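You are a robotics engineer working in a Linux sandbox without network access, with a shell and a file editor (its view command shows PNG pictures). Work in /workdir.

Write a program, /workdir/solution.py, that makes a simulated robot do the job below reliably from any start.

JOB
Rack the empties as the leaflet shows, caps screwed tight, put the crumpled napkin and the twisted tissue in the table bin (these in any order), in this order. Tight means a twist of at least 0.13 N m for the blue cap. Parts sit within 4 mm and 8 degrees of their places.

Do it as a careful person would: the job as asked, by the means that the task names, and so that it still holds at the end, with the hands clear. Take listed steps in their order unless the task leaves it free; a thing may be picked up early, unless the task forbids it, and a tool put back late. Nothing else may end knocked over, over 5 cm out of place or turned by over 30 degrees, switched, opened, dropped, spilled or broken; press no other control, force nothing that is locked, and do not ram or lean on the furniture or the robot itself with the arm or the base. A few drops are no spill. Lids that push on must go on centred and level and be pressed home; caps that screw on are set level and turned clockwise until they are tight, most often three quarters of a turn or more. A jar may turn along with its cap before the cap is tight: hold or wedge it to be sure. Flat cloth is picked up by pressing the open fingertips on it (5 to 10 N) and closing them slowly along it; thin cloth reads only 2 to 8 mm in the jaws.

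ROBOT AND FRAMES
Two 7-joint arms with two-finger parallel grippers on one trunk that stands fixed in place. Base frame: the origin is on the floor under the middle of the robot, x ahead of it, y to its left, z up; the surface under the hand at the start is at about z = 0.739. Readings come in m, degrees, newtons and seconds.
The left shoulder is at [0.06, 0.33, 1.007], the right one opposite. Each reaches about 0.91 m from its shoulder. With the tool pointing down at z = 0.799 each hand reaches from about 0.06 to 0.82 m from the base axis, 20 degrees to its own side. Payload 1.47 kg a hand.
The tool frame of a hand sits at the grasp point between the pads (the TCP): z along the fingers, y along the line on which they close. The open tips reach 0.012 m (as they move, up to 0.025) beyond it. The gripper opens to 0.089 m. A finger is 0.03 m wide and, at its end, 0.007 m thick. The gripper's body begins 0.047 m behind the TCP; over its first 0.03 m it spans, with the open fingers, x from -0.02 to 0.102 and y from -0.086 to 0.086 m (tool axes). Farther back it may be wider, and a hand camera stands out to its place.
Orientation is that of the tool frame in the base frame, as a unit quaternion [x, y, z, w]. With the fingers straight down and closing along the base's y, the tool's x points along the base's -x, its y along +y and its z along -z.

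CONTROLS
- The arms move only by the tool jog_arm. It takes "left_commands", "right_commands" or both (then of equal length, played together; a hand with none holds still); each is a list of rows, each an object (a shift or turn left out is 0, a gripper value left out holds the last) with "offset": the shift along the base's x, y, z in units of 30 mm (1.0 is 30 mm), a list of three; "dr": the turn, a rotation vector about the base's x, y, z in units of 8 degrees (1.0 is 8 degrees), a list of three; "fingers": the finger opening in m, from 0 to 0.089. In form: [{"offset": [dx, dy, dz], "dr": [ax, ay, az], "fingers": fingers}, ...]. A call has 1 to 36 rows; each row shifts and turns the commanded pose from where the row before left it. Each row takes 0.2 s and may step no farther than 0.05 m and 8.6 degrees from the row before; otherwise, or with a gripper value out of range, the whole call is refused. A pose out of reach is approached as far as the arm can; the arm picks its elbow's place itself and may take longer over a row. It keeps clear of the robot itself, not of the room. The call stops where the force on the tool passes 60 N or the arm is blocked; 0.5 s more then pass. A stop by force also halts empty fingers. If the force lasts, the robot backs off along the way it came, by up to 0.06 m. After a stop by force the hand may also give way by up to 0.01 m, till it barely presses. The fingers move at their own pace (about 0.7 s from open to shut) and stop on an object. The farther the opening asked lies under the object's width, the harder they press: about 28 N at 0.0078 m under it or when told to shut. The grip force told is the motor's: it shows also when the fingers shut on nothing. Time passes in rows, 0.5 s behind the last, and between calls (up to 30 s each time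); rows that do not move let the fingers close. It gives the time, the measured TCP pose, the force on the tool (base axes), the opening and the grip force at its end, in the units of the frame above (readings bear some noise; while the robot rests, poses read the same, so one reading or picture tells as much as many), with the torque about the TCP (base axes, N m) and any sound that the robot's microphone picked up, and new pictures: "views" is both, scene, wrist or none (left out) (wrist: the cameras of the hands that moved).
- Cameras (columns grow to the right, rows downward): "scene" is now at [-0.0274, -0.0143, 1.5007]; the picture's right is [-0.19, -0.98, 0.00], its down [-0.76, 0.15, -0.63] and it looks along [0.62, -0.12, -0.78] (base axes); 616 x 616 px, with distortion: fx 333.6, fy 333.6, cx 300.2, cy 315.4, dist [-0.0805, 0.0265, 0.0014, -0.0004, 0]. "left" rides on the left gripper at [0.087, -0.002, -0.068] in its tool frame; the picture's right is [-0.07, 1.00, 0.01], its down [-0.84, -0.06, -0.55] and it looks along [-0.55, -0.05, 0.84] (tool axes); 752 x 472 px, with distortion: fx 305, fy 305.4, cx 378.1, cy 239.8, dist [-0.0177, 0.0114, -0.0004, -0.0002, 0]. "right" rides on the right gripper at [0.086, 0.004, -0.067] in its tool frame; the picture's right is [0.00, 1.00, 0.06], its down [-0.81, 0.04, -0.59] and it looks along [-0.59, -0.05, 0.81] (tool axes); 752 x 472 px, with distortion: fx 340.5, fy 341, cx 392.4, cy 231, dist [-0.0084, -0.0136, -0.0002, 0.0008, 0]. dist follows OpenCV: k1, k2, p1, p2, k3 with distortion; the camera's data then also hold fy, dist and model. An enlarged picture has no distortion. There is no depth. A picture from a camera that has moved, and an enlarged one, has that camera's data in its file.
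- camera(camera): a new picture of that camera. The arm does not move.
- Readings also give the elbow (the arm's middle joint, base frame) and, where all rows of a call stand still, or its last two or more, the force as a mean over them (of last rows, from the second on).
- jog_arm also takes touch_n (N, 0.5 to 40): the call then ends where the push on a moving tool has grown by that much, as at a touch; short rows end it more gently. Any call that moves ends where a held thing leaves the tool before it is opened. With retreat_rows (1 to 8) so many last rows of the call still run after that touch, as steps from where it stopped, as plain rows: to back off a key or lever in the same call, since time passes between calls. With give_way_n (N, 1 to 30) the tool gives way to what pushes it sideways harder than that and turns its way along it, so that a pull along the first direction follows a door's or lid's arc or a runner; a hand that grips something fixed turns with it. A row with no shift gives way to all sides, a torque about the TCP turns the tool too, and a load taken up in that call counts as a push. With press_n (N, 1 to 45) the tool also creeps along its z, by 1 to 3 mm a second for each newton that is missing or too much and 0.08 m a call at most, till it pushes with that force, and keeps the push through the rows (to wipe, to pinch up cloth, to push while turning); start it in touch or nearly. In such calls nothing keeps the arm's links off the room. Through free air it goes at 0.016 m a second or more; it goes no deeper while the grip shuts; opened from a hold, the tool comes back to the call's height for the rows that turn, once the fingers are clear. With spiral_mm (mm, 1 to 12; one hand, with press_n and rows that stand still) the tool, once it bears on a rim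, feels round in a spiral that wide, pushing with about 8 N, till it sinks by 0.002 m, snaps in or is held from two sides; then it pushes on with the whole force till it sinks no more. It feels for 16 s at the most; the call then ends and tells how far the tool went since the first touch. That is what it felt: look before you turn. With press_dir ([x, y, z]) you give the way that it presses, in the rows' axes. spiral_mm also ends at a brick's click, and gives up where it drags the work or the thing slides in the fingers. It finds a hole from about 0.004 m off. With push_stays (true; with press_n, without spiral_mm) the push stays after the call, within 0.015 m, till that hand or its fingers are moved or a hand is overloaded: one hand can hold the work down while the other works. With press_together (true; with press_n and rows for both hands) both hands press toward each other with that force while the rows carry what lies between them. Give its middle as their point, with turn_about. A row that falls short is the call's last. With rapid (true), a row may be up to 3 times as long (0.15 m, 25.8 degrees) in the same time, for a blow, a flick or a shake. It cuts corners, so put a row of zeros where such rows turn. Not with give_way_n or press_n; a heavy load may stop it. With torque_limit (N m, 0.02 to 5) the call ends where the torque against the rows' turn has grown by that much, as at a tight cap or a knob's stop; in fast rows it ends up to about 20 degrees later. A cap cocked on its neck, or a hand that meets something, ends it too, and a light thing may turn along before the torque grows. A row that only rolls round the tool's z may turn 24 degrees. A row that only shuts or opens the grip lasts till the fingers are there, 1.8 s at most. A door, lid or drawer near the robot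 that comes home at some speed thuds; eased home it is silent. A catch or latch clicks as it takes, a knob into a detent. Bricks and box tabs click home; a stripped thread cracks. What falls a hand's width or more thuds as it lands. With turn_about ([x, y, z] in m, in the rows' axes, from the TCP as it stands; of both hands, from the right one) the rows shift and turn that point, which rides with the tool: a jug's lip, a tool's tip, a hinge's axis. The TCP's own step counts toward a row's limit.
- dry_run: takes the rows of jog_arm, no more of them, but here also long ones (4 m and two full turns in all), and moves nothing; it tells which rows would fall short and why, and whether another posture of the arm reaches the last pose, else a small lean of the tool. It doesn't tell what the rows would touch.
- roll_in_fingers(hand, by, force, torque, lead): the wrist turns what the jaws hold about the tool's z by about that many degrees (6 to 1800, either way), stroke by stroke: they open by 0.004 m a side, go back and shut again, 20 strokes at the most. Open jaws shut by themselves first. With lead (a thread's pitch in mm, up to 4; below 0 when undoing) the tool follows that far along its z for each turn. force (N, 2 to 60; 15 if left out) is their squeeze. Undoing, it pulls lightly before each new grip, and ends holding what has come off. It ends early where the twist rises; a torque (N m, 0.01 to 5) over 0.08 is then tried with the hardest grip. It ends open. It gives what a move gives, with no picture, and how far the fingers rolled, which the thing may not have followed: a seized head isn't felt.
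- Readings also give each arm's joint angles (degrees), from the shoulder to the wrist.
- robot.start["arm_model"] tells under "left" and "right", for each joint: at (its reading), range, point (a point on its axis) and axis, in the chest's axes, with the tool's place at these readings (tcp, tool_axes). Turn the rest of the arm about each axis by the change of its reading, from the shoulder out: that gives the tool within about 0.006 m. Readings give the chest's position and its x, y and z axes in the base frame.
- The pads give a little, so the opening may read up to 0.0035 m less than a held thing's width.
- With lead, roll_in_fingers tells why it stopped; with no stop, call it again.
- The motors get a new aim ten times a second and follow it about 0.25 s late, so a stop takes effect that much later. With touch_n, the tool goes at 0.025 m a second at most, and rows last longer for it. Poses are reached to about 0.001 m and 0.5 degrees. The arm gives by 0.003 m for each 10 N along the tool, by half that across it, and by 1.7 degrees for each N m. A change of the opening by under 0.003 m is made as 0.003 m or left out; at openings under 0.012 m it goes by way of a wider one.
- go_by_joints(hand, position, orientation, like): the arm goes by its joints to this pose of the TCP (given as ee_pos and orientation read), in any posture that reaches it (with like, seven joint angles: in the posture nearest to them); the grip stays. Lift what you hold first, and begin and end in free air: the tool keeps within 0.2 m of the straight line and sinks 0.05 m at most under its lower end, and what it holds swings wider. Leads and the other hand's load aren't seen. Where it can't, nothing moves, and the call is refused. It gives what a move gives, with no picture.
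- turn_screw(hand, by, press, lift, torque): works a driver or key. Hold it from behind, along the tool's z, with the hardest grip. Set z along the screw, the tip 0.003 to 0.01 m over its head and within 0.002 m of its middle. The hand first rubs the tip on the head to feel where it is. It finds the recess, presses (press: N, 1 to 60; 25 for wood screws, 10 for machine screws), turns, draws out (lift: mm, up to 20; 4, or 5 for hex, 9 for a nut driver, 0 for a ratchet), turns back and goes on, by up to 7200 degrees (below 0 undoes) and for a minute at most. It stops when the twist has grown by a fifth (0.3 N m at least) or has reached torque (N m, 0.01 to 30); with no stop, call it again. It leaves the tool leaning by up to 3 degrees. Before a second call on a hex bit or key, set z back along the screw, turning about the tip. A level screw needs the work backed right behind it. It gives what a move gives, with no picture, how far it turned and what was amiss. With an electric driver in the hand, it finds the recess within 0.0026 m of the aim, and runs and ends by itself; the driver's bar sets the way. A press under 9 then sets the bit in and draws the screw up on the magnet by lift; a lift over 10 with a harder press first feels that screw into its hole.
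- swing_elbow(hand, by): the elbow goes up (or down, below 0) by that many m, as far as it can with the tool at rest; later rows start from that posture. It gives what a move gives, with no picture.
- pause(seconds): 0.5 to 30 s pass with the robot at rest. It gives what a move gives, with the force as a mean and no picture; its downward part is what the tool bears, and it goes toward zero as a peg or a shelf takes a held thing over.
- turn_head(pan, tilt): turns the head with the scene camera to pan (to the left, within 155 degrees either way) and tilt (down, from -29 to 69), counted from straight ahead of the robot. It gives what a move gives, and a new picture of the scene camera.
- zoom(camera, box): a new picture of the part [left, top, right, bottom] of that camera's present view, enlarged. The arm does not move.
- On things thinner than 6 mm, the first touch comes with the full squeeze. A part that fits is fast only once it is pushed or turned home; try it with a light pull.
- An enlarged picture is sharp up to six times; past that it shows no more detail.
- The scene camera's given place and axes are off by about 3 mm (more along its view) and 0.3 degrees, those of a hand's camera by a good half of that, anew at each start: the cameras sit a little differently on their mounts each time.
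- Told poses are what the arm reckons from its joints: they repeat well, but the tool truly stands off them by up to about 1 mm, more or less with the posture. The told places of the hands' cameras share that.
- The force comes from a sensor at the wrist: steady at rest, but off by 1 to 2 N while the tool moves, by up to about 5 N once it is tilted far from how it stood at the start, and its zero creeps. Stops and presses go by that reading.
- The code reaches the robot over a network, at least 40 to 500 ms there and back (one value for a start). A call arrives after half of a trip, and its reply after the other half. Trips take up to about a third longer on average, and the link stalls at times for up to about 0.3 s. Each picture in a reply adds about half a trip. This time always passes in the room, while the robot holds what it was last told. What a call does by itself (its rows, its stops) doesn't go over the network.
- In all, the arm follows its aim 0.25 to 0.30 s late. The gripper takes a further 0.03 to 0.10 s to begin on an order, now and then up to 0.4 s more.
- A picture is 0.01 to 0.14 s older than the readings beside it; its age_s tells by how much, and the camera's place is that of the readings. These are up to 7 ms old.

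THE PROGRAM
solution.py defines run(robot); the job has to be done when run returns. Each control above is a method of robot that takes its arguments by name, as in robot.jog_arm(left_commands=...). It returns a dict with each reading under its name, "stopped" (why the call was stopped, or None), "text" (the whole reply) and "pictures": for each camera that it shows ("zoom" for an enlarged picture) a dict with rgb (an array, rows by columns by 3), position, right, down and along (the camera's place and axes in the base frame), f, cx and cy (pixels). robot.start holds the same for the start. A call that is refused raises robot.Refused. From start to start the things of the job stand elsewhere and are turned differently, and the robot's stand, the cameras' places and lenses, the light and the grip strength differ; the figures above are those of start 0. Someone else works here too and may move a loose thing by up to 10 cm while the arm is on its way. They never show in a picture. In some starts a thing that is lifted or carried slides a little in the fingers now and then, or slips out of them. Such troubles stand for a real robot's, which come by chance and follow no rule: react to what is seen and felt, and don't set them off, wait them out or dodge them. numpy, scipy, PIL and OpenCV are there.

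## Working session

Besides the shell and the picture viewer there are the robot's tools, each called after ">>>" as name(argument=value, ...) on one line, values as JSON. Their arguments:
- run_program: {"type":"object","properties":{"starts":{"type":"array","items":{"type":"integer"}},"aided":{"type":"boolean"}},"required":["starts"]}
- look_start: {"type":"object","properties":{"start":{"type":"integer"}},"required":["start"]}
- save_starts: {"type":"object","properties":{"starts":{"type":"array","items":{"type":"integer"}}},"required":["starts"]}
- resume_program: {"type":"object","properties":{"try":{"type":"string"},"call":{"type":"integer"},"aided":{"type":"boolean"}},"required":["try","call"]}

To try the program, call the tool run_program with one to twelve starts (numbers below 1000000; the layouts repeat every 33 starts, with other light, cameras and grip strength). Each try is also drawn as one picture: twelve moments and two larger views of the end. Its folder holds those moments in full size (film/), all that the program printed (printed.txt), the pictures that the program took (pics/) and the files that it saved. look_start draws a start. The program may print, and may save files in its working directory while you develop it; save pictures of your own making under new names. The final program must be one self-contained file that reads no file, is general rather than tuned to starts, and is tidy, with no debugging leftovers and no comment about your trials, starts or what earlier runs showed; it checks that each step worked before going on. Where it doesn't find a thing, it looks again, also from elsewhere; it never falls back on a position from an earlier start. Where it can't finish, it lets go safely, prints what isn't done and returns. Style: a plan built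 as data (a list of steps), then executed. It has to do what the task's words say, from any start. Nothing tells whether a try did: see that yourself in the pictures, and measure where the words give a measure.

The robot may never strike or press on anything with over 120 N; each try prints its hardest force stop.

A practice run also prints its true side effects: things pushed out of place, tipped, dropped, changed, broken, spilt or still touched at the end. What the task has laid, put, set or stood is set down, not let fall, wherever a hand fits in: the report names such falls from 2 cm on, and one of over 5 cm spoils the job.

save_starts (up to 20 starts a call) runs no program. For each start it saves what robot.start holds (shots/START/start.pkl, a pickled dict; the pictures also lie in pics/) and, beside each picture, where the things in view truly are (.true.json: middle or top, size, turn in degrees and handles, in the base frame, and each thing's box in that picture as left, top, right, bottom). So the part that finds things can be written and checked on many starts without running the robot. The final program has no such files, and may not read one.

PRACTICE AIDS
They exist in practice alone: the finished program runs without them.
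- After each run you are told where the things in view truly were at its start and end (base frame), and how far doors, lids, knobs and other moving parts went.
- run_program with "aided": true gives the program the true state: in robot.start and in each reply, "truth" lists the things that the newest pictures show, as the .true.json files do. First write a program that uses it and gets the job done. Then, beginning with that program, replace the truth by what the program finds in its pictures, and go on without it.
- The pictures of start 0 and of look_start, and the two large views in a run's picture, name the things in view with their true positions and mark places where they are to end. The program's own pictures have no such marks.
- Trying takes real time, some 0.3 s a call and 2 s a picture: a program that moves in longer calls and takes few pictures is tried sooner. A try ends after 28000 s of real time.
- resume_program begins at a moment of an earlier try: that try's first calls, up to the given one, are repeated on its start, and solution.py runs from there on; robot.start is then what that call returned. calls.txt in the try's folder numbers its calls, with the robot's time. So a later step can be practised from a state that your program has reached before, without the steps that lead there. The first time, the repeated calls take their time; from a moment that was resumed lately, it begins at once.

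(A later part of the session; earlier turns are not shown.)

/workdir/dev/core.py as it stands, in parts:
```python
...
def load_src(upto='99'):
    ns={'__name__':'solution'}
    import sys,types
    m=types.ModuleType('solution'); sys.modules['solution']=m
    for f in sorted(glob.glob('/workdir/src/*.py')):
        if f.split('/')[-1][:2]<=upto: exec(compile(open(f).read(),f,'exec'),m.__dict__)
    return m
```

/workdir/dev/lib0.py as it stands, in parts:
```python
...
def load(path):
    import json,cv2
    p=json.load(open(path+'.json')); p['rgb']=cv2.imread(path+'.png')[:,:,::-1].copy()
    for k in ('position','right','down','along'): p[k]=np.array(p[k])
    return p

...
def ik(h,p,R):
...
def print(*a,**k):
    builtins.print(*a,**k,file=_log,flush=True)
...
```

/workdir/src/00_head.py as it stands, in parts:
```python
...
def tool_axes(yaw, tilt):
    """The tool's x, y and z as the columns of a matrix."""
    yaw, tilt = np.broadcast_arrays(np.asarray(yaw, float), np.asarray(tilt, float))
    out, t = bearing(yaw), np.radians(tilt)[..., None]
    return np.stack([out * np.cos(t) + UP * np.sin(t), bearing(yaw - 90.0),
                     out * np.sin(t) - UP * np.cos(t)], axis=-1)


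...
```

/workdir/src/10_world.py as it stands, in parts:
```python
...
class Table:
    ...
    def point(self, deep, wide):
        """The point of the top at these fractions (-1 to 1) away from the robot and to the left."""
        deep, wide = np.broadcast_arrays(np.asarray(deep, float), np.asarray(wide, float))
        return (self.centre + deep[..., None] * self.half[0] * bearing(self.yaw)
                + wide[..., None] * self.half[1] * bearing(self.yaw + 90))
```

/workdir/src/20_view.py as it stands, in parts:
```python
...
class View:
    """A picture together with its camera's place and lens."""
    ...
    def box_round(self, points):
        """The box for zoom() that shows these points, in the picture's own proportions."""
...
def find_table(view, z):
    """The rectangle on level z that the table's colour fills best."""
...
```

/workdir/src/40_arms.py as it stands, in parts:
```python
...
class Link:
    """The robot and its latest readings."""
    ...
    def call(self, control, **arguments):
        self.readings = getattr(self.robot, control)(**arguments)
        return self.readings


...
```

```bash
cd /workdir && for f in src/*.py; do echo "#### $f"; cat $f; done; echo; echo "#### lib0"; cat dev/lib0.py; echo "#### core"; cat dev/core.py; echo "### m"; cat dev/m.py; cat dev/last
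```

```text
#### src/00_head.py
"""Clear the table: rack the empties as the leaflet shows, cap the bottles, bin the waste paper.

A hand's pose is written (x, y, z, yaw, tilt): the fingers always close along a level line, yaw is
the bearing of the hand's camera side and a positive tilt raises that side. Lengths are in metres,
angles in degrees.
"""
from dataclasses import dataclass, field, replace
from itertools import product

import cv2
import numpy as np
from scipy import ndimage
from scipy.optimize import least_squares
from scipy.spatial.transform import Rotation

UP = np.array([0.0, 0.0, 1.0])
SIDES = ("left", "right")


class Setback(Exception):
    """A step went wrong in a way that a fresh look and another attempt may mend."""


def unit(v):
    return v / np.maximum(np.linalg.norm(v, axis=-1, keepdims=True), 1e-12)


def dot(a, b):
    return np.sum(a * b, axis=-1)


def bearing(angle):
    """The level unit vector at this angle from the base's x."""
    a = np.radians(angle)
    return np.stack([np.cos(a), np.sin(a), np.zeros_like(a)], axis=-1)


def angle_of(v):
    return np.degrees(np.arctan2(v[..., 1], v[..., 0]))


def wrap(angle):
    return (angle + 180.0) % 360.0 - 180.0


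def gap(a, b):
    """The level distance between two points."""
    return float(np.hypot(a[0] - b[0], a[1] - b[1]))


def tool_axes(yaw, tilt):
    """The tool's x, y and z as the columns of a matrix."""
    yaw, tilt = np.broadcast_arrays(np.asarray(yaw, float), np.asarray(tilt, float))
    out, t = bearing(yaw), np.radians(tilt)[..., None]
    return np.stack([out * np.cos(t) + UP * np.sin(t), bearing(yaw - 90.0),
                     out * np.sin(t) - UP * np.cos(t)], axis=-1)


def shifted(pose, shift):
    return np.concatenate([pose[:3] + shift, pose[3:]])


def between(a, b, step, turn):
    """Poses from just after a up to b, at most a step and a turn apart."""
    d = np.asarray(b) - a
    n = int(np.ceil(max(np.linalg.norm(d[:3]) / step, np.hypot(d[3], d[4]) / turn, 1.0)))
    return a + d * (np.arange(1, n + 1) / n)[:, None]


#### src/10_world.py
@dataclass
class Table:
    centre: np.ndarray
    yaw: float
    half: np.ndarray

    def point(self, deep, wide):
        """The point of the top at these fractions (-1 to 1) away from the robot and to the left."""
        deep, wide = np.broadcast_arrays(np.asarray(deep, float), np.asarray(wide, float))
        return (self.centre + deep[..., None] * self.half[0] * bearing(self.yaw)
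                + wide[..., None] * self.half[1] * bearing(self.yaw + 90))


#### src/20_view.py
# ---------------------------------------------------------------------------------------------
# Pictures
# ---------------------------------------------------------------------------------------------

class View:
    """A picture together with its camera's place and lens."""

    def __init__(self, camera, picture, mount=None):
        self.camera = camera
        self.rgb = picture["rgb"]
        self.told = (np.array(picture["position"], float),
                     np.array([picture[k] for k in ("right", "down", "along")], float))
        self.focal = np.array([picture["f"], picture.get("fy", picture["f"])], float)
        self.centre = np.array([picture["cx"], picture["cy"]], float)
        self.dist = np.array(picture.get("dist", np.zeros(5)), float)
        self.size = np.array(self.rgb.shape[1::-1])
        self.hidden = np.zeros(self.rgb.shape[:2], np.uint8)
        self.remount(np.zeros(6) if mount is None else mount)

    def remount(self, mount):
        """Correct the told place by a shift and a turn in the camera's own axes."""
        origin, axes = self.told
        self.origin = origin + mount[:3] @ axes
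        self.axes = Rotation.from_rotvec(mount[3:]).as_matrix() @ axes

    def project(self, points):
        """Pixels of points; what lies behind or far beside the camera lands outside the picture."""
        p = (points - self.origin) @ self.axes.T
        xy = np.clip(p[..., :2] / np.maximum(p[..., 2:], 1e-3), -1.8, 1.8)
        if self.dist.any():
            k1, k2, p1, p2, k3 = self.dist
            x, y = xy[..., 0], xy[..., 1]
            r2 = np.minimum(x * x + y * y, 2.4)
            k = 1 + r2 * (k1 + r2 * (k2 + r2 * k3))
            xy = np.stack([x * k + 2 * p1 * x * y + p2 * (r2 + 2 * x * x),
                           y * k + p1 * (r2 + 2 * y * y) + 2 * p2 * x * y], axis=-1)
        return xy * self.focal + self.centre

    def rays(self, pixels):
        xy = (np.asarray(pixels, float).reshape(-1, 1, 2) - self.centre) / self.focal
        xy = cv2.undistortPoints(xy, np.eye(3), self.dist).reshape(-1, 2)
        return np.column_stack([xy, np.ones(len(xy))]) @ self.axes

    def on_level(self, pixels, z):
        rays = self.rays(pixels)
        return self.origin + rays * ((z - self.origin[2]) / rays[:, 2:])

    def shows(self, pixels):
        """Which pixels lie in the picture and are not hidden."""
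        inside = np.all((pixels >= 2) & (pixels <= self.size - 3), axis=-1)
        u, v = np.moveaxis(np.clip(pixels, 0, self.size - 1).astype(int), -1, 0)
        return inside & (self.hidden[v, u] == 0)

    def hide(self, points):
        """Mark the outline of a convex body as hidden."""
        hull = cv2.convexHull(np.round(self.project(points)).astype(np.int32))
        cv2.fillConvexPoly(self.hidden, hull, 1)

    def box_round(self, points):
        """The box for zoom() that shows these points, in the picture's own proportions."""
        pixels = np.clip(self.project(points), 0, self.size)
        low, high = pixels.min(0), pixels.max(0)
        half = self.size / 2 * np.clip(np.max((high - low) / self.size), 1 / 6, 1.0)
        middle = np.clip((low + high) / 2, half, self.size - half)
        return [int(round(v)) for v in (*(middle - half), *(middle + half))]


def look_up(image, pixels):
    """The image's values at a two-dimensional array of pixels."""
    pixels = pixels.astype(np.float32)
    return cv2.remap(image, pixels[..., 0], pixels[..., 1], cv2.INTER_LINEAR, borderMode=cv2.BORDER_REPLICATE)


def tint(rgb):
    """How red and how blue each pixel is against its green, whatever its brightness."""
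    log = np.log(rgb.astype(np.float32) + 8.0)
    return np.stack([log[..., 0] - log[..., 1], log[..., 2] - log[..., 1]], axis=-1)


def best_run(values):
    """Start, end and sum of the stretch with the largest sum."""
    total = np.concatenate([[0.0], np.cumsum(values)])
    end = int(np.argmax(total - np.minimum.accumulate(total)))
    start = int(np.argmin(total[:end + 1]))
    return start, end, total[end] - total[start]


def find_table(view, z):
    """The rectangle on level z that the table's colour fills best."""
    colours = tint(cv2.GaussianBlur(view.rgb, (0, 0), 1.0))
    ahead = angle_of(view.axes[2])
    steps = np.arange(-1.0, 1.0, 0.01)
    middle = 0.7 * bearing(ahead) + z * UP

    def plan(yaw):
        return view.project(middle + steps[:, None, None] * bearing(yaw) + steps[None, :, None] * bearing(yaw + 90))

    near = look_up(colours, plan(ahead)[75:110, 60:140]).reshape(-1, 2)
    wood = np.median(near[near[:, 0] > np.median(near[:, 0])], axis=0)
    gain = (np.abs(colours - wood).max(axis=-1) < 0.3 * wood[0]).astype(np.float32) - 0.3
    best = None
    for yaw in ahead + np.arange(-40.0, 40.0, 0.5):
        pixels = plan(yaw)
        cells = look_up(gain, pixels) * view.shows(pixels)
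        rows = (75, 120)
        for _ in range(3):
            *cols, _ = best_run(cells[rows[0]:rows[1]].sum(0))
            *rows, total = best_run(cells[:, cols[0]:cols[1]].sum(1))
        if best is None or total > best[0]:
            best = total, yaw, (np.array([rows, cols]) - 100.5) * 0.01
    _, yaw, ends = best
    centre = middle + ends[0].mean() * bearing(yaw) + ends[1].mean() * bearing(yaw + 90)
    return Table(centre, yaw, (ends[:, 1] - ends[:, 0]) / 2)


#### src/40_arms.py
# ---------------------------------------------------------------------------------------------
# The arms
# ---------------------------------------------------------------------------------------------

SHOULDER = {"left": np.array([0.06, 0.33, 1.007]), "right": np.array([0.06, -0.33, 1.007])}
PARK = {"left": np.array([0.36, 0.30, 1.31, 0.0, 42.0]), "right": np.array([0.36, -0.30, 1.31, 0.0, 42.0])}


class Link:
    """The robot and its latest readings."""

    def __init__(self, robot):
        self.robot = robot
        self.readings = robot.start

    def call(self, control, **arguments):
        self.readings = getattr(self.robot, control)(**arguments)
        return self.readings


class Arm:
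    def __init__(self, link, side):
        self.link = link
        self.side = side

    def read(self, name):
        return np.array(self.link.readings[f"{self.side}_{name}"])

    @property
    def axes(self):
        return Rotation.from_quat(self.read("orientation")).as_matrix()

    @property
    def pose(self):
        """The measured pose, its yaw counted on from the last joint so that it never wraps."""
        place, axes = self.read("ee_pos"), self.axes
        roll = self.read("joint angles")[6] * (1 if self.side == "left" else -1)
        guess = angle_of(place - SHOULDER[self.side]) + roll
        yaw = guess + wrap(angle_of(axes[:, 1]) + 90.0 - guess)
        return np.array([*place, yaw, np.degrees(np.arctan2(axes[2, 0], axes[:, 0] @ bearing(yaw)))])

    def rows(self, path, step, turn):
        here, axes, rows = self.pose, self.axes, []
        for corner in path:
            for pose in between(here, corner, step, turn):
                following = tool_axes(*pose[3:])
                spin = Rotation.from_matrix(following @ axes.T).as_rotvec(degrees=True)
                rows.append({"offset": ((pose[:3] - here[:3]) / 0.03).tolist(), "dr": (spin / 8.0).tolist()})
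                here, axes = pose, following
        return rows

    def jog(self, rows, **options):
        for first in range(0, len(rows), 36):
            reply = self.link.call("jog_arm", **{f"{self.side}_commands": rows[first:first + 36]}, **options)
            if reply["stopped"]:
                return reply["stopped"]
        return None

    def move(self, path, step=0.03, turn=7.5, **options):
        return self.jog(self.rows(path, step, turn), **options)



#### lib0
import numpy as np, pickle
from scipy.spatial.transform import Rotation as Rot
def pose(r,h):
    return np.array(r[h+'_ee_pos']), Rot.from_quat(r[h+'_orientation']).as_matrix()
def tool(yaw, tilt=0):
    """yaw: direction of the camera side (tool x); tilt>0 raises the camera side"""
    return (Rot.from_euler('z',yaw,degrees=True)*Rot.from_euler('y',-tilt,degrees=True)*Rot.from_euler('x',180,degrees=True)).as_matrix()
def rows_to(r,h,p,R=None,step=0.03,rstep=7,fingers=None,rv=None):
    p0,R0=pose(r,h)
    d=np.array(p)-p0
    if rv is None: rv=np.zeros(3) if R is None else Rot.from_matrix(R@R0.T).as_rotvec(degrees=True)
    n=int(max(1,np.ceil(np.linalg.norm(d)/step),np.ceil(np.linalg.norm(rv)/rstep)))
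    row={'offset':(d/n/0.03).tolist(),'dr':(np.array(rv)/n/8).tolist()}
    if fingers is not None: row['fingers']=fingers
    return [dict(row) for _ in range(n)]
class B:
    def __init__(s,robot):
        s.robot=robot; s.r=robot.start; s.pics={}
    def go(s,h,p,R=None,step=0.03,rstep=7,fingers=None,rv=None,**kw):
        rows=rows_to(s.r,h,p,R,step,rstep,fingers,rv)
        for i in range(0,len(rows),36):
            s.r=s.robot.jog_arm(**{h+'_commands':rows[i:i+36]},**kw)
            if s.r['stopped']: break
        s.show(h,p)
        return s.r
    def rel(s,h,d,**kw):
        return s.go(h,pose(s.r,h)[0]+np.array(d),**kw)
    def grip(s,h,w):
        s.r=s.robot.jog_arm(**{h+'_commands':[{'fingers':w}]}); s.show(h); return s.r
    def show(s,h,p=None):
        r=s.r
        print(h[0],r['clock'],r[h+'_ee_pos'],'err',None if p is None else np.round((np.array(r[h+'_ee_pos'])-p)*1000,1),'F',r[h+'_ft_force'],'T',r[h+'_torque'],'w',r[h+'_grip_width'],r[h+'_finger_force'],'q',np.round(r[h+'_joint angles']).astype(int).tolist(),r['stopped'] or '')
        extra=[l for l in r['text'].split('\n') if not l.startswith(('left_','right_','clock','chest','head'))]
        if extra: print('    ',' | '.join(extra))
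    def zoom_at(s,cam,P,size,pic=None):
        pic=pic or s.robot.camera(camera=cam)['pictures'][cam]
        u,v=proj(pic,np.array(P,float)); d=(np.array(P)-pic['position'])@pic['along']
        H,W=pic['rgb'].shape[:2]
        h=size*pic['f']/d/2; w=h*W/H
        return s.robot.zoom(camera=cam,box=[int(max(0,u-w)),int(max(0,v-h)),int(min(W,u+w)),int(min(H,v+h))])['pictures']['zoom']
def proj(pic,P):
    d=np.asarray(P,float)-np.array(pic['position'])
    z=d@np.array(pic['along']); x=d@np.array(pic['right'])/z; y=d@np.array(pic['down'])/z
    if 'dist' in pic:
        k1,k2,p1,p2,k3=pic['dist']; r2=x*x+y*y; k=1+k1*r2+k2*r2*r2+k3*r2**3
        x,y=x*k+2*p1*x*y+p2*(r2+2*x*x), y*k+p1*(r2+2*y*y)+2*p2*x*y
    return np.stack([pic['f']*x+pic['cx'],pic.get('fy',pic['f'])*y+pic['cy']],-1)
def back(pic,uv,z):
    import cv2
    uv=np.asarray(uv,float).reshape(-1,1,2)
    K=np.array([[pic['f'],0,pic['cx']],[0,pic.get('fy',pic['f']),pic['cy']],[0,0,1]])
    n=cv2.undistortPoints(uv,K,np.array(pic.get('dist',[0,0,0,0,0]),float)).reshape(-1,2)
    d=n[:,:1]*np.array(pic['right'])+n[:,1:]*np.array(pic['down'])+np.array(pic['along'])
    o=np.array(pic['position'])
    return o+d*((z-o[2])/d[:,2])[:,None]
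def load(path):
    import json,cv2
    p=json.load(open(path+'.json')); p['rgb']=cv2.imread(path+'.png')[:,:,::-1].copy()
    for k in ('position','right','down','along'): p[k]=np.array(p[k])
    return p

SH={'left':np.array([0.06,0.33,1.007]),'right':np.array([0.06,-0.33,1.007])}
def ik(h,p,R):
    S=SH[h]; z=R[:,2]; p=np.array(p,float)
    f=p-S; f[2]=0; f/=np.linalg.norm(f)
    L1,L2=0.2977,0.3512
    for _ in range(12):
        n=f-z*(f@z); n/=np.linalg.norm(n)
        W=p-0.247*z-0.076*n; d=W-S; az=np.arctan2(d[1],d[0]); r=np.hypot(d[0],d[1]); D=np.linalg.norm(d); Dc=min(D,L1+L2-1e-4)
        a=np.arctan2(r,d[2]); a1=a-np.arccos((L1**2+Dc**2-L2**2)/(2*L1*Dc)); a2=a+np.arccos((L2**2+Dc**2-L1**2)/(2*L2*Dc))
        fa=a2+np.radians(12.75); e=np.array([np.cos(az),np.sin(az),0]); f=e*np.sin(fa)+np.array([0,0,np.cos(fa)])
    j2=np.degrees(a1)-10.16; j4=np.degrees(fa)-j2; j6=np.degrees(np.arccos(f@z))
    a4=np.array([-e[1],e[0],0]); a6=np.cross(f,z); j5=np.degrees(np.arctan2(np.cross(a4,a6)@f,a4@a6))
    j7=np.degrees(np.arctan2(np.cross(n,R[:,0])@z,n@R[:,0]))
    m=1 if h=='right' else -1
    return np.array([m*np.degrees(az),j2,0,j4,m*j5,j6,m*j7]),D
def yt(R):
    yaw=np.degrees(np.arctan2(R[0,1],-R[1,1])); x=R[:,0]
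    return yaw,np.degrees(np.arctan2(x[2],x[0]*np.cos(np.radians(yaw))+x[1]*np.sin(np.radians(yaw))))
def mv(s,h,p,yaw=None,tilt=None,step=0.03,rstep=7,fingers=None,quiet=False,**kw):
    p0,R0=pose(s.r,h); y0,t0=yt(R0); p=np.array(p,float)
    yaw=y0 if yaw is None else yaw; tilt=t0 if tilt is None else tilt
    q,D=ik(h,p,tool(yaw,tilt)); m=-1 if h=='right' else 1
    dy=(yaw-y0+180)%360-180; dy+=360*round((m*(q[6]-s.r[h+'_joint angles'][6])-dy)/360)
    n=int(max(1,np.ceil(np.linalg.norm(p-p0)/step),np.ceil(np.hypot(dy,tilt-t0)/rstep)))
    rows=[];Rp=R0
    for i in range(1,n+1):
        R=tool(y0+dy*i/n,t0+(tilt-t0)*i/n)
        row={'offset':((p-p0)/n/0.03).tolist(),'dr':(Rot.from_matrix(R@Rp.T).as_rotvec(degrees=True)/8).tolist()}; Rp=R
        if fingers is not None: row['fingers']=fingers
        rows.append(row)
    for i in range(0,n,36):
        s.r=s.robot.jog_arm(**{h+'_commands':rows[i:i+36]},**kw)
        if s.r['stopped']: break
    if not quiet: s.show(h,p); 
    if not quiet and np.abs(q-s.r[h+'_joint angles']).max()>12: print('     model',np.round(q).astype(int).tolist(),round(D,3))
    return s.r
B.mv=mv
def show(s,h,p=None):
    r=s.r
    print(h[0],r['clock'],r[h+'_ee_pos'],'' if p is None else np.round((np.array(r[h+'_ee_pos'])-p)*1000,1),'F',r[h+'_ft_force'],'T',r[h+'_torque'],'w',r[h+'_grip_width'],r[h+'_finger_force'],'q',np.round(r[h+'_joint angles']).astype(int).tolist(),r['stopped'] or '')
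    extra=[l for l in r['text'].split('\n') if not l.startswith(('left_','right_','clock','chest','head')) and 'joints allow' not in l]
    if extra: print('    ',' | '.join(extra))
B.show=show
def tr(r,*names):
    for t in r.get('truth',[]):
        if any(n in t['name'] for n in names): print('      truth',t['name'],t.get('centre'),t.get('yaw'),t.get('tilt'),t.get('foot_top_z'))
import builtins
_log=open('log.txt','a') if __import__('os').path.exists('.link') else None
def print(*a,**k):
    builtins.print(*a,**k,file=_log,flush=True)
def near(r,name,xy,d=0.04):
    c=[t for t in r.get('truth',[]) if name in t['name'] and 'centre' in t and np.hypot(t['centre'][0]-xy[0],t['centre'][1]-xy[1])<d]
    return (c[0]['centre'],c[0].get('yaw'),c[0].get('tilt')) if c else None
#### core
import glob
def load_src(upto='99'):
    ns={'__name__':'solution'}
    import sys,types
    m=types.ModuleType('solution'); sys.modules['solution']=m
    for f in sorted(glob.glob('/workdir/src/*.py')):
        if f.split('/')[-1][:2]<=upto: exec(compile(open(f).read(),f,'exec'),m.__dict__)
    return m
### m
#!/usr/bin/env python3
# montage: m.py out cols width files...
import sys,cv2,numpy as np,os
out,cols,w=sys.argv[1],int(sys.argv[2]),int(sys.argv[3]); fs=sys.argv[4:]
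ims=[]
for f in fs:
    im=cv2.imread(f); im=cv2.resize(im,(w,int(im.shape[0]*w/im.shape[1])),interpolation=cv2.INTER_AREA if im.shape[1]>w else cv2.INTER_CUBIC)
    cv2.putText(im,os.path.basename(f)[:-4],(3,14),0,0.45,(0,255,255),1); ims.append(im)
rows=[]
for i in range(0,len(ims),cols):
    r=ims[i:i+cols]; h=max(x.shape[0] for x in r)
    r=[np.pad(x,((0,h-x.shape[0]),(0,0),(0,0))) for x in r]+[np.zeros((h,w,3),np.uint8)]*(cols-len(r))
    rows.append(np.hstack(r))
cv2.imwrite(out,np.vstack(rows))
#!/bin/bash
d=$(ls -d /workdir/runs/* | tail -1); echo $d; cut -c1-${1:-230} $d/log.txt | grep -v '^     model\|^     stopped in row'
```

View /workdir/start0/pics/000_scene.png

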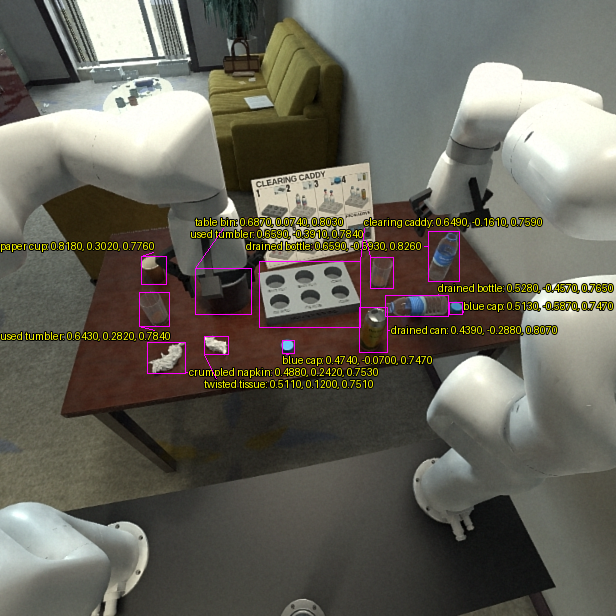

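```bash
cd /workdir && ls out pics runs/006_start0 runs/006_start0/pics | head -120; cat shots/0/pics/*scene*.true.json | head -c 3500; cat solution.py
```

```text
out:
a.png
b.png
m0.png
m10.png

pics:

runs/006_start0:
calls.txt
film
film.png
pics
printed.txt
solution.py

runs/006_start0/pics:
000_left.json
000_left.png
000_right.json
000_right.png
000_scene.json
000_scene.png
004_right.json
004_right.png
008_right.json
008_right.png
009_right.json
009_right.png
009_scene.json
009_scene.png
011_right.json
011_right.png
011_scene.json
011_scene.png
013_right.json
013_right.png
015_right.json
015_right.png
019_right.json
019_right.png
021_right.json
021_right.png
{"time_s": 0.0, "things": [{"name": "drained bottle", "centre": [0.659, -0.593, 0.826], "size": [0.056, 0.056, 0.173], "yaw": -93.0, "tilt": 0, "foot_top_z": [0.739, 0.912], "box": [428, 231, 459, 281]}, {"name": "drained bottle", "centre": [0.528, -0.457, 0.765], "size": [0.056, 0.056, 0.173], "yaw": 178.0, "tilt": 92, "foot_top_z": [0.728, 0.802], "box": [385, 295, 448, 316]}, {"name": "drained can", "centre": [0.439, -0.288, 0.807], "size": [0.053, 0.053, 0.135], "yaw": -79.0, "tilt": 0, "foot_top_z": [0.739, 0.874], "box": [359, 307, 387, 352]}, {"name": "used tumbler", "centre": [0.643, 0.282, 0.784], "size": [0.058, 0.057, 0.089], "yaw": 72.0, "tilt": 0, "foot_top_z": [0.739, 0.828], "box": [139, 292, 169, 326]}, {"name": "used tumbler", "centre": [0.659, -0.391, 0.784], "size": [0.058, 0.057, 0.089], "yaw": 79.0, "tilt": 0, "foot_top_z": [0.739, 0.828], "box": [370, 257, 393, 288]}, {"name": "paper cup", "centre": [0.818, 0.302, 0.776], "size": [0.058, 0.057, 0.073], "yaw": 97.0, "tilt": 0, "foot_top_z": [0.739, 0.812], "box": [141, 256, 166, 284]}, {"name": "blue cap", "centre": [0.513, -0.587, 0.747],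 "size": [0.033, 0.033, 0.015], "yaw": 82.0, "tilt": 0, "foot_top_z": [0.739, 0.754], "box": [449, 302, 462, 314]}, {"name": "blue cap", "centre": [0.474, -0.07, 0.747], "size": [0.033, 0.033, 0.015], "yaw": -14.0, "tilt": 0, "foot_top_z": [0.739, 0.754], "box": [282, 340, 294, 353]}, {"name": "crumpled napkin", "centre": [0.488, 0.242, 0.753], "corners": [[0.524, 0.225, 0.748], [0.471, 0.275, 0.764], [0.463, 0.263, 0.75], [0.519, 0.214, 0.754]], "top_z": 0.771, "box": [147, 342, 185, 373]}, {"name": "twisted tissue", "centre": [0.511, 0.12, 0.751], "corners": [[0.538, 0.139, 0.753], [0.521, 0.145, 0.753], [0.488, 0.101, 0.753], [0.508, 0.096, 0.747]], "top_z": 0.765, "box": [204, 336, 228, 354]}, {"name": "table bin", "centre": [0.687, 0.074, 0.803], "size": [0.148, 0.148, 0.127], "yaw": 106.0, "tilt": 0, "foot_top_z": [0.739, 0.867], "box": [195, 268, 251, 314]}, {"name": "clearing caddy", "centre": [0.649, -0.161, 0.759], "size": [0.272, 0.181, 0.04], "yaw": -89.0, "tilt": 0, "foot_top_z": [0.739, 0.78], "box": [259, 261, 360, 327]}]}import sys; sys.path.insert(0,'/workdir/dev')
from lib0 import *
def run(robot):
    b=B(robot); h='left'; Z=0.7392
    c=np.array([0.649,-0.161]); a=np.radians(-89); U=np.array([np.cos(a),np.sin(a)]); V=np.array([-np.sin(a),np.cos(a)])
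    hole=lambda i,j: c+1.007*(0.09*i*U+(0.045 if j else -0.038)*V)
    b.mv('right',[0.33,-0.38,1.22],90,quiet=True)
    P=[0.643,0.282]
    b.mv(h,[0.5,0.28,1.05],0,quiet=True); b.r=robot.swing_elbow(hand=h,by=0.2); b.show(h)
    b.mv(h,[*P,Z+0.14],fingers=0.08,views='wrist')
    b.mv(h,[*P,Z+0.085],touch_n=4)
    for w in (0.059,0.056,0.053): b.grip(h,w)
    b.rel(h,[0,0,0.2],views='wrist'); H=hole(-1,0); print(near(b.r,'tumbler',P))
    b.mv(h,[*H,Z+0.28]); b.mv(h,[*H,Z+0.14],views='wrist'); b.mv(h,[*H,Z+0.08],touch_n=4,step=0.004); 
    b.grip(h,0.07); b.rel(h,[0,0,0.2],views='wrist'); print(near(b.r,'tumbler',H))
    P=[0.818,0.302]
    b.mv(h,[0.75,0.3,Z+0.25],0,25,fingers=0.08); b.mv(h,[*P,Z+0.13],views='wrist');b.mv(h,[*P,Z+0.07],touch_n=4)
    for w in (0.059,0.056,0.053): b.grip(h,w)
    b.rel(h,[0,0,0.22],views='wrist'); H=hole(1,0); print(near(b.r,'cup',P))
    b.mv(h,[*H,Z+0.28],-60); b.mv(h,[*H,Z+0.13],views='wrist'); b.mv(h,[*H,Z+0.06],touch_n=4,step=0.004); 
    b.grip(h,0.07); b.rel(h,[0,0,0.2],views='wrist'); print(near(b.r,'cup',H))
    for P,yaw,w in (([0.492,0.243],-43,0.07),([0.513,0.12],48,0.06)):
        b.mv(h,[*P,Z+0.25],yaw,0,fingers=w); b.mv(h,[*P,Z+0.08],views='wrist'); b.mv(h,[*P,Z+0.015],touch_n=3)
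        b.rel(h,[0,0,0.008])
        for w in (0.03,0.02,0.012,0.0): b.grip(h,w)
        b.rel(h,[0,0,0.22],views='both'); 
        b.mv(h,[0.687,0.074,Z+0.25],0,views='wrist'); b.mv(h,[0.687,0.074,Z+0.127-0.04],touch_n=3,views='both')
        b.grip(h,0.045); b.rel(h,[0,0,0.15],views='wrist'); print([t for t in b.r['truth'] if 'corners' in t])
```

```bash
cd /workdir && python3 -c "
import pickle,numpy as np
for k in range(20):
    s=pickle.load(open(f'shots/{k}/start.pkl','rb'))
    print(k,s['left_ee_pos'],np.round(s['left_joint angles']).astype(int).tolist(),s['right_ee_pos'],np.round(s['right_joint angles']).astype(int).tolist(),s['head pan, tilt'],s['chest position'])
print(s.keys()); print(s['arm_model'])
"
```

```text
0 [0.3881, 0.0456, 1.0979] [36, -8, 4, 104, 1, 84, -140] [0.4808, -0.405, 1.088] [-61, -15, 44, 108, 10, 83, 161] [-10.9, 51.1] [-0.0001, 0.0, 1.007]
1 [0.4522, 0.0993, 1.0214] [30, -4, 0, 113, 0, 72, -150] [0.3665, -0.2832, 1.0759] [62, -44, -35, 127, -24, 91, -145] [-14.8, 53.1] [0.0001, -0.0, 1.007]
2 [0.4108, 0.2129, 1.0486] [71, -30, -41, 124, -20, 80, -143] [0.4406, -0.142, 1.0596] [65, -13, -34, 113, -8, 78, -147] [-8.5, 49.4] [-0.0001, 0.0002, 1.007]
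3 [0.4071, 0.2212, 1.0347] [31, -23, -11, 128, -4, 75, -158] [0.4523, -0.0979, 1.0307] [28, -4, 3, 111, 0, 73, -150] [-1.0, 51.5] [0.0002, 0.0001, 1.0071]
4 [0.4416, 0.139, 1.012] [47, -10, -19, 120, -4, 70, -150] [0.3915, -0.2469, 1.0985] [86, -46, -45, 118, -31, 97, -133] [-17.5, 50.0] [0.0003, 0.0001, 1.007]
5 [0.387, 0.0608, 1.0865] [36, -11, 3, 109, 0, 82, -141] [0.3813, -0.2627, 1.091] [63, -38, -35, 123, -21, 90, -146] [-12.9, 38.0] [-0.0001, -0.0, 1.007]
6 [0.3619, 0.2885, 1.0933] [53, -41, -30, 125, -19, 92, -150] [0.4581, -0.0586, 1.0146] [29, 1, 5, 108, 0, 71, -146] [7.0, 48.3] [-0.0001, 0.0001, 1.0072]
7 [0.4465, 0.121, 0.9963] [39, -7, -10, 120, -1, 67, -150] [0.4984, -0.3384, 1.0029] [88, -38, -71, 116, -37, 80, -152] [-7.5, 53.9] [-0.0001, -0.0001, 1.007]
8 [0.379, 0.0988, 1.0611] [50, -17, -12, 118, -4, 78, -141] [0.4423, -0.2692, 1.0138] [86, -43, -59, 124, -36, 83, -139] [-7.5, 47.4] [-0.0002, 0.0001, 1.0068]
9 [0.4502, 0.4566, 0.9855] [-48, -14, 28, 127, 7, 66, 156] [0.4586, -0.06, 1.0224] [30, 1, 4, 107, 0, 72, -146] [10.3, 51.9] [0.0001, 0.0001, 1.007]
10 [0.4157, 0.2039, 1.0294] [71, -28, -42, 126, -19, 77, -143] [0.4306, -0.1698, 1.0704] [66, -19, -36, 115, -11, 81, -147] [-8.6, 52.4] [0.0001, 0.0001, 1.0071]
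11 [0.4539, 0.306, 1.0198] [74, -35, -57, 123, -29, 79, -151] [0.3788, -0.0993, 1.0617] [47, -17, -10, 118, -3, 78, -142] [-2.9, 52.3] [-0.0001, -0.0, 1.0071]
12 [0.4208, 0.1928, 1.057] [72, -26, -42, 120, -17, 80, -144] [0.4769, -0.1322, 1.0557] [23, -4, 3, 106, 0, 77, -155] [-6.3, 50.9] [-0.0001, -0.0001, 1.0071]
13 [0.4627, 0.0156, 1.0379] [25, 6, 14, 98, -2, 76, -141] [0.4275, -0.4896, 1.0169] [-75, -22, 44, 124, 16, 73, 143] [-28.1, 47.1] [-0.0001, -0.0, 1.0072]
14 [0.4583, 0.0645, 1.0231] [25, 0, 9, 108, 0, 72, -146] [0.4273, -0.3318, 1.0074] [78, -51, -57, 128, -41, 87, -143] [-11.1, 56.7] [0.0, 0.0002, 1.0068]
15 [0.3897, 0.0372, 1.063] [38, -8, 4, 109, 0, 78, -139] [0.4845, -0.4227, 0.9927] [-67, -12, 51, 121, 10, 68, 159] [-8.5, 51.2] [0.0, 0.0, 1.0069]
16 [0.4164, 0.2023, 1.0134] [56, -23, -31, 128, -12, 72, -149] [0.3699, -0.1287, 1.074] [56, -23, -19, 120, -7, 81, -140] [-0.4, 50.0] [0.0001, 0.0, 1.007]
17 [0.3684, 0.1322, 1.0791] [44, -22, -9, 120, -3, 82, -144] [0.3722, -0.123, 1.0878] [57, -21, -19, 117, -7, 83, -140] [0.1, 40.7] [-0.0001, -0.0001, 1.0069]
18 [0.355, 0.1651, 1.0939] [60, -30, -22, 121, -11, 87, -139] [0.4257, -0.1818, 1.0727] [66, -21, -36, 116, -12, 81, -147] [-12.7, 45.4] [0.0, -0.0001, 1.0068]
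19 [0.4064, 0.2215, 1.0682] [70, -32, -40, 122, -20, 84, -143] [0.4291, -0.173, 1.0687] [66, -19, -36, 116, -11, 80, -147] [3.6, 49.6] [0.0, 0.0, 1.007]
dict_keys(['stopped', 'text', 'clock', 'left_ee_pos', 'left_orientation', 'left_ft_force', 'left_torque', 'left_grip_width', 'left_finger_force', 'left_joint angles', 'left_elbow', 'right_ee_pos', 'right_orientation', 'right_ft_force', 'right_torque', 'right_grip_width', 'right_finger_force', 'right_joint angles', 'right_elbow', 'chest position', 'chest axes', 'head pan, tilt', 'pictures', 'arm_model'])
{'left': {'at': [70.39, -31.92, -40.08, 121.64, -20.05, 84.22, -143.1], 'range': [[-175.0, 175.0], [-116.0, 118.0], [-175.0, 175.0], [-3.0, 181.0], [-175.0, 175.0], [-95.0, 178.0], [-175.0, 175.0]], 'point': [[0.06, 0.33, 0.0], [0.06, 0.33, 0.0], [0.008, 0.4759, 0.2487], [0.0513, 0.4552, 0.2699], [0.3454, 0.2671, 0.3079], [0.3454, 0.2671, 0.3079], [0.4062, 0.2215, 0.2109]], 'axis': [[0.0, 0.0, -1.0], [0.942, 0.3357, 0.0], [0.1775, -0.4981, -0.8488], [0.5373, 0.7716, -0.3405], [-0.7951, 0.5981, 0.1007], [0.6012, 0.7991, 0.0006], [-0.0003, -0.0006, 1.0]], 'slides': [False, False, False, False, False, False, False], 'tcp': [0.4062, 0.2216, 0.0611], 'tool_axes': [[-1.0, 0.0009, -0.0003], [0.0009, 1.0, 0.0006], [0.0003, 0.0006, -1.0]]}, 'right': {'at': [65.58, -19.25, -35.72, 115.58, -11.33, 80.49, -146.89], 'range': [[-175.0, 175.0], [-116.0, 118.0], [-175.0, 175.0], [-3.0, 181.0], [-175.0, 175.0], [-95.0, 178.0], [-175.0, 175.0]], 'point': [[0.06, -0.33, 0.0], [0.06, -0.33, 0.0], [0.0201, -0.418, 0.2766], [0.0646, -0.394, 0.2907], [0.3658, -0.2143, 0.3087], [0.3658, -0.2143, 0.3087], [0.4293, -0.1727, 0.2116]], 'axis': [[0.0, 0.0, 1.0], [-0.9105, 0.4134, 0.0], [-0.1363, -0.3003, 0.9441], [-0.5113, 0.8376, 0.1925], [0.8242, 0.5414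, -0.1661], [-0.5492, 0.8357, -0.0012], [-0.0002, -0.0016, -1.0]], 'slides': [False, False, False, False, False, False, False], 'tcp': [0.4292, -0.173, 0.0618], 'tool_axes': [[-1.0, -0.0035, 0.0002], [-0.0035, 1.0, -0.0016], [-0.0002, -0.0016, -1.0]]}}
```

```bash
cd /workdir && cat > solution.py <<'EOF'
import sys, pickle; sys.path.insert(0,'/workdir/dev')
from core import load_src
import lib0
from lib0 import print
import numpy as np
from scipy.spatial.transform import Rotation
S=load_src()
def run(robot):
    link=S.Link(robot); arms={h:S.Arm(link,h) for h in S.SIDES}
    rec={'views':[],'truth':[]}
    link.call('jog_arm',left_commands=[{'offset':[0,0,1.3]}]*3,right_commands=[{'offset':[0,0,1.3]}]*3)
    for h,a in arms.items():
        P=S.PARK[h]; R=S.tool_axes(*P[3:]); q,D=lib0.ik(h,P[:3],R)
        try:
            r=link.call('go_by_joints',hand=h,position=P[:3].tolist(),orientation=Rotation.from_matrix(R).as_quat().tolist(),like=q.tolist())
            print(h,r['clock'],np.round(q),r[h+'_joint angles'],r[h+'_ee_pos'],r[h+'_elbow'],r['stopped'])
        except robot.Refused as e: print('refused',e)
    def shot(cam,box=None):
        r=link.call('camera',camera=cam) if box is None else link.call('zoom',camera=cam,box=box)
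        p=r['pictures'][cam if box is None else 'zoom']; rec['views'].append((cam,box,p)); rec['truth'].append(r.get('truth'))
        return S.View(cam,p)
    v=shot('scene'); t=S.find_table(v,0.739); print(t)
    def tile(v,w0,w1):
        pts=t.point([-1,-1,.6,.6],[w0,w1,w0,w1]); pts=np.vstack([pts,pts[2:]+[0,0,0.12]])
        shot(v.camera,v.box_round(pts))
    for w in ((-1,-.3),(-.35,.35),(.3,1)): tile(v,*w)
    for h,ws in (('left',((0,1),(-.7,.2))),('right',((-1,0),(-.2,.7)))):
        v=shot(h)
        for w in ws: tile(v,*w)
    rec['readings']={k:v for k,v in link.readings.items() if k!='pictures'}
    pickle.dump(rec,open('survey.pkl','wb'))
EOF
```

```text
(no output)
```

>>> run_program(starts=[0,13], aided=true)

```text
start 0: the program ran to its end; ended at 15 s after 13 calls; force stops 0; side effects: none; picture: runs/011_start0/film.png
truly, at the start (base frame, m): drained bottle middle [0.659, -0.593, 0.826], turned -93.0 degrees; drained bottle middle [0.528, -0.457, 0.765], turned 178.0 degrees; drained can middle [0.439, -0.288, 0.807], turned -79.0 degrees; used tumbler middle [0.643, 0.282, 0.784], turned 72.0 degrees; used tumbler middle [0.659, -0.391, 0.784], turned 79.0 degrees; paper cup middle [0.818, 0.302, 0.776], turned 97.0 degrees; blue cap middle [0.513, -0.587, 0.747], turned 82.0 degrees; blue cap middle [0.474, -0.07, 0.747], turned -14.0 degrees; crumpled napkin middle [0.488, 0.242, 0.753]; twisted tissue middle [0.511, 0.12, 0.751]; table bin middle [0.687, 0.074, 0.803], turned 106.0 degrees; clearing caddy middle [0.649, -0.161, 0.759], turned -89.0 degrees
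truly, at the end (base frame, m): drained bottle middle [0.659, -0.593, 0.826], turned -93.0 degrees; drained bottle middle [0.528, -0.457, 0.765], turned 178.0 degrees; drained can middle [0.439, -0.288, 0.807], turned -79.0 degrees; used tumbler middle [0.643, 0.282, 0.784], turned 72.0 degrees; used tumbler middle [0.659, -0.391, 0.784], turned 79.0 degrees; paper cup middle [0.818, 0.302, 0.776], turned 97.0 degrees; blue cap middle [0.513, -0.587, 0.747], turned 82.0 degrees; blue cap middle [0.474, -0.07, 0.747], turned -14.0 degrees; crumpled napkin middle [0.488, 0.242, 0.753]; table bin top [0.687, 0.074, 0.745], turned 106.0 degrees; twisted tissue middle [0.511, 0.12, 0.751]

start 13: the program ran to its end; ended at 12 s after 13 calls; force stops 0; side effects: none; picture: runs/011_start13/film.png
truly, at the start (base frame, m): drained bottle middle [0.583, -0.762, 0.835], turned -20.0 degrees; drained bottle middle [0.354, -0.562, 0.772], turned 127.0 degrees; drained can middle [0.441, -0.296, 0.815], turned 42.0 degrees; used tumbler middle [0.571, -0.197, 0.791], turned 131.0 degrees; used tumbler middle [0.875, -0.089, 0.791], turned 101.0 degrees; paper cup middle [0.442, -0.714, 0.783], turned -34.0 degrees; blue cap middle [0.469, -0.229, 0.753], turned 132.0 degrees; blue cap middle [0.455, -0.6, 0.753], turned -61.0 degrees; crumpled napkin middle [0.721, -0.003, 0.759]; twisted tissue middle [0.665, -0.114, 0.757]; clearing caddy middle [0.589, -0.409, 0.766], turned -128.0 degrees; table bin middle [0.739, -0.208, 0.811], turned 79.0 degrees; leaflet middle [0.826, -0.518, 0.888], turned -135.0 degrees
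truly, at the end (base frame, m): drained bottle middle [0.583, -0.762, 0.835], turned -20.0 degrees; drained bottle middle [0.354, -0.562, 0.772], turned 127.0 degrees; drained can middle [0.441, -0.296, 0.815], turned 42.0 degrees; used tumbler middle [0.571, -0.197, 0.791], turned 131.0 degrees; used tumbler middle [0.875, -0.089, 0.791], turned 101.0 degrees; paper cup middle [0.442, -0.714, 0.783], turned -34.0 degrees; blue cap middle [0.469, -0.229, 0.753], turned 132.0 degrees; blue cap middle [0.455, -0.6, 0.753], turned -61.0 degrees; crumpled napkin middle [0.721, -0.003, 0.759]; twisted tissue middle [0.665, -0.114, 0.757]
```

```bash
cd /workdir && cat runs/011_start0/log.txt runs/011_start13/log.txt; ls runs/011_start0/pics; python3 dev/m.py out/a.png 4 500 $(ls runs/011_start0/pics/*.png | tail -n +4)
```

```text
left 8.5 [ 11. -52.   0. 117.  -7.  73.  11.] [-60.3, -29.7, 25.0, 82.3, -145.8, -86.5, 155.4] [0.36, 0.3005, 1.31] [0.0279, 0.2291, 1.2848] None
right 13.2 [ 11. -52.   0. 117.  -7.  73.  11.] [-60.0, -29.9, 24.8, 82.5, -145.9, -86.3, 155.9] [0.3597, -0.3, 1.3094] [0.0269, -0.2281, 1.285] None
Table(centre=array([ 0.72245431, -0.1419712 ,  0.739     ]), yaw=np.float64(0.12653021031613498), half=array([0.35 , 0.645]))
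left 5.1 [ 11. -52.   0. 117.  -7.  73.  11.] [10.1, -51.7, 0.3, 117.0, -6.9, 73.3, 10.1] [0.36, 0.3003, 1.3102] [-0.135, 0.364, 1.23] None
right 9.6 [ 11. -52.   0. 117.  -7.  73.  11.] [-59.5, -29.6, 24.7, 82.2, -146.2, -86.3, 156.2] [0.3599, -0.2999, 1.3102] [0.0273, -0.2301, 1.2849] None
Table(centre=array([ 0.74124611, -0.38265255,  0.739     ]), yaw=np.float64(-38.12104560896462), half=array([0.355, 0.54 ]))
000_left.json
000_left.png
000_right.json
000_right.png
000_scene.json
000_scene.png
005_scene.json
005_scene.png
006_zoom.json
006_zoom.png
007_zoom.json
007_zoom.png
008_zoom.json
008_zoom.png
009_left.json
009_left.png
010_zoom.json
010_zoom.png
011_zoom.json
011_zoom.png
012_right.json
012_right.png
013_zoom.json
013_zoom.png
014_zoom.json
014_zoom.png
```

View /workdir/out/a.png

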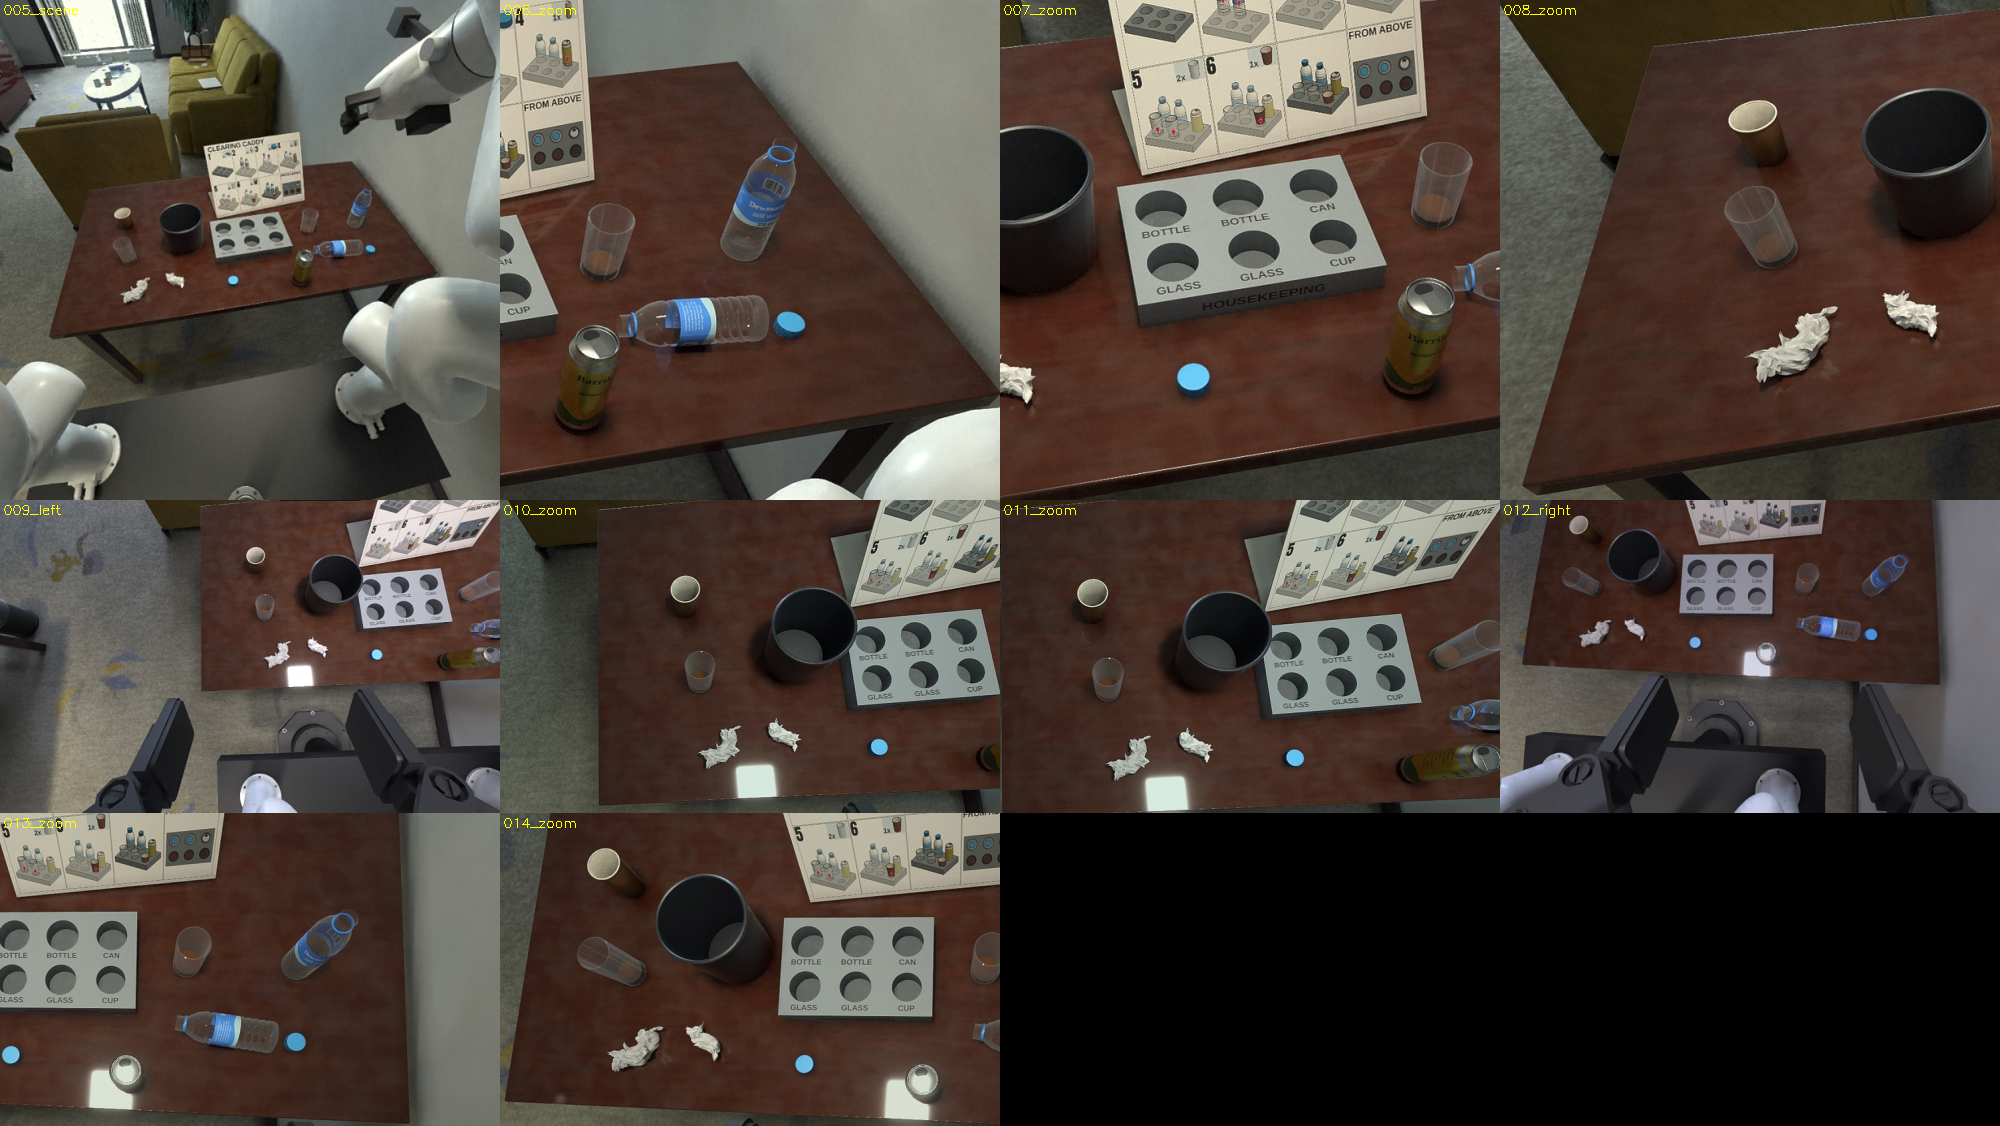

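```bash
cd /workdir && python3 dev/m.py out/a.png 4 500 $(ls runs/011_start13/pics/*.png | tail -n +4)
```

```text
(no output)
```

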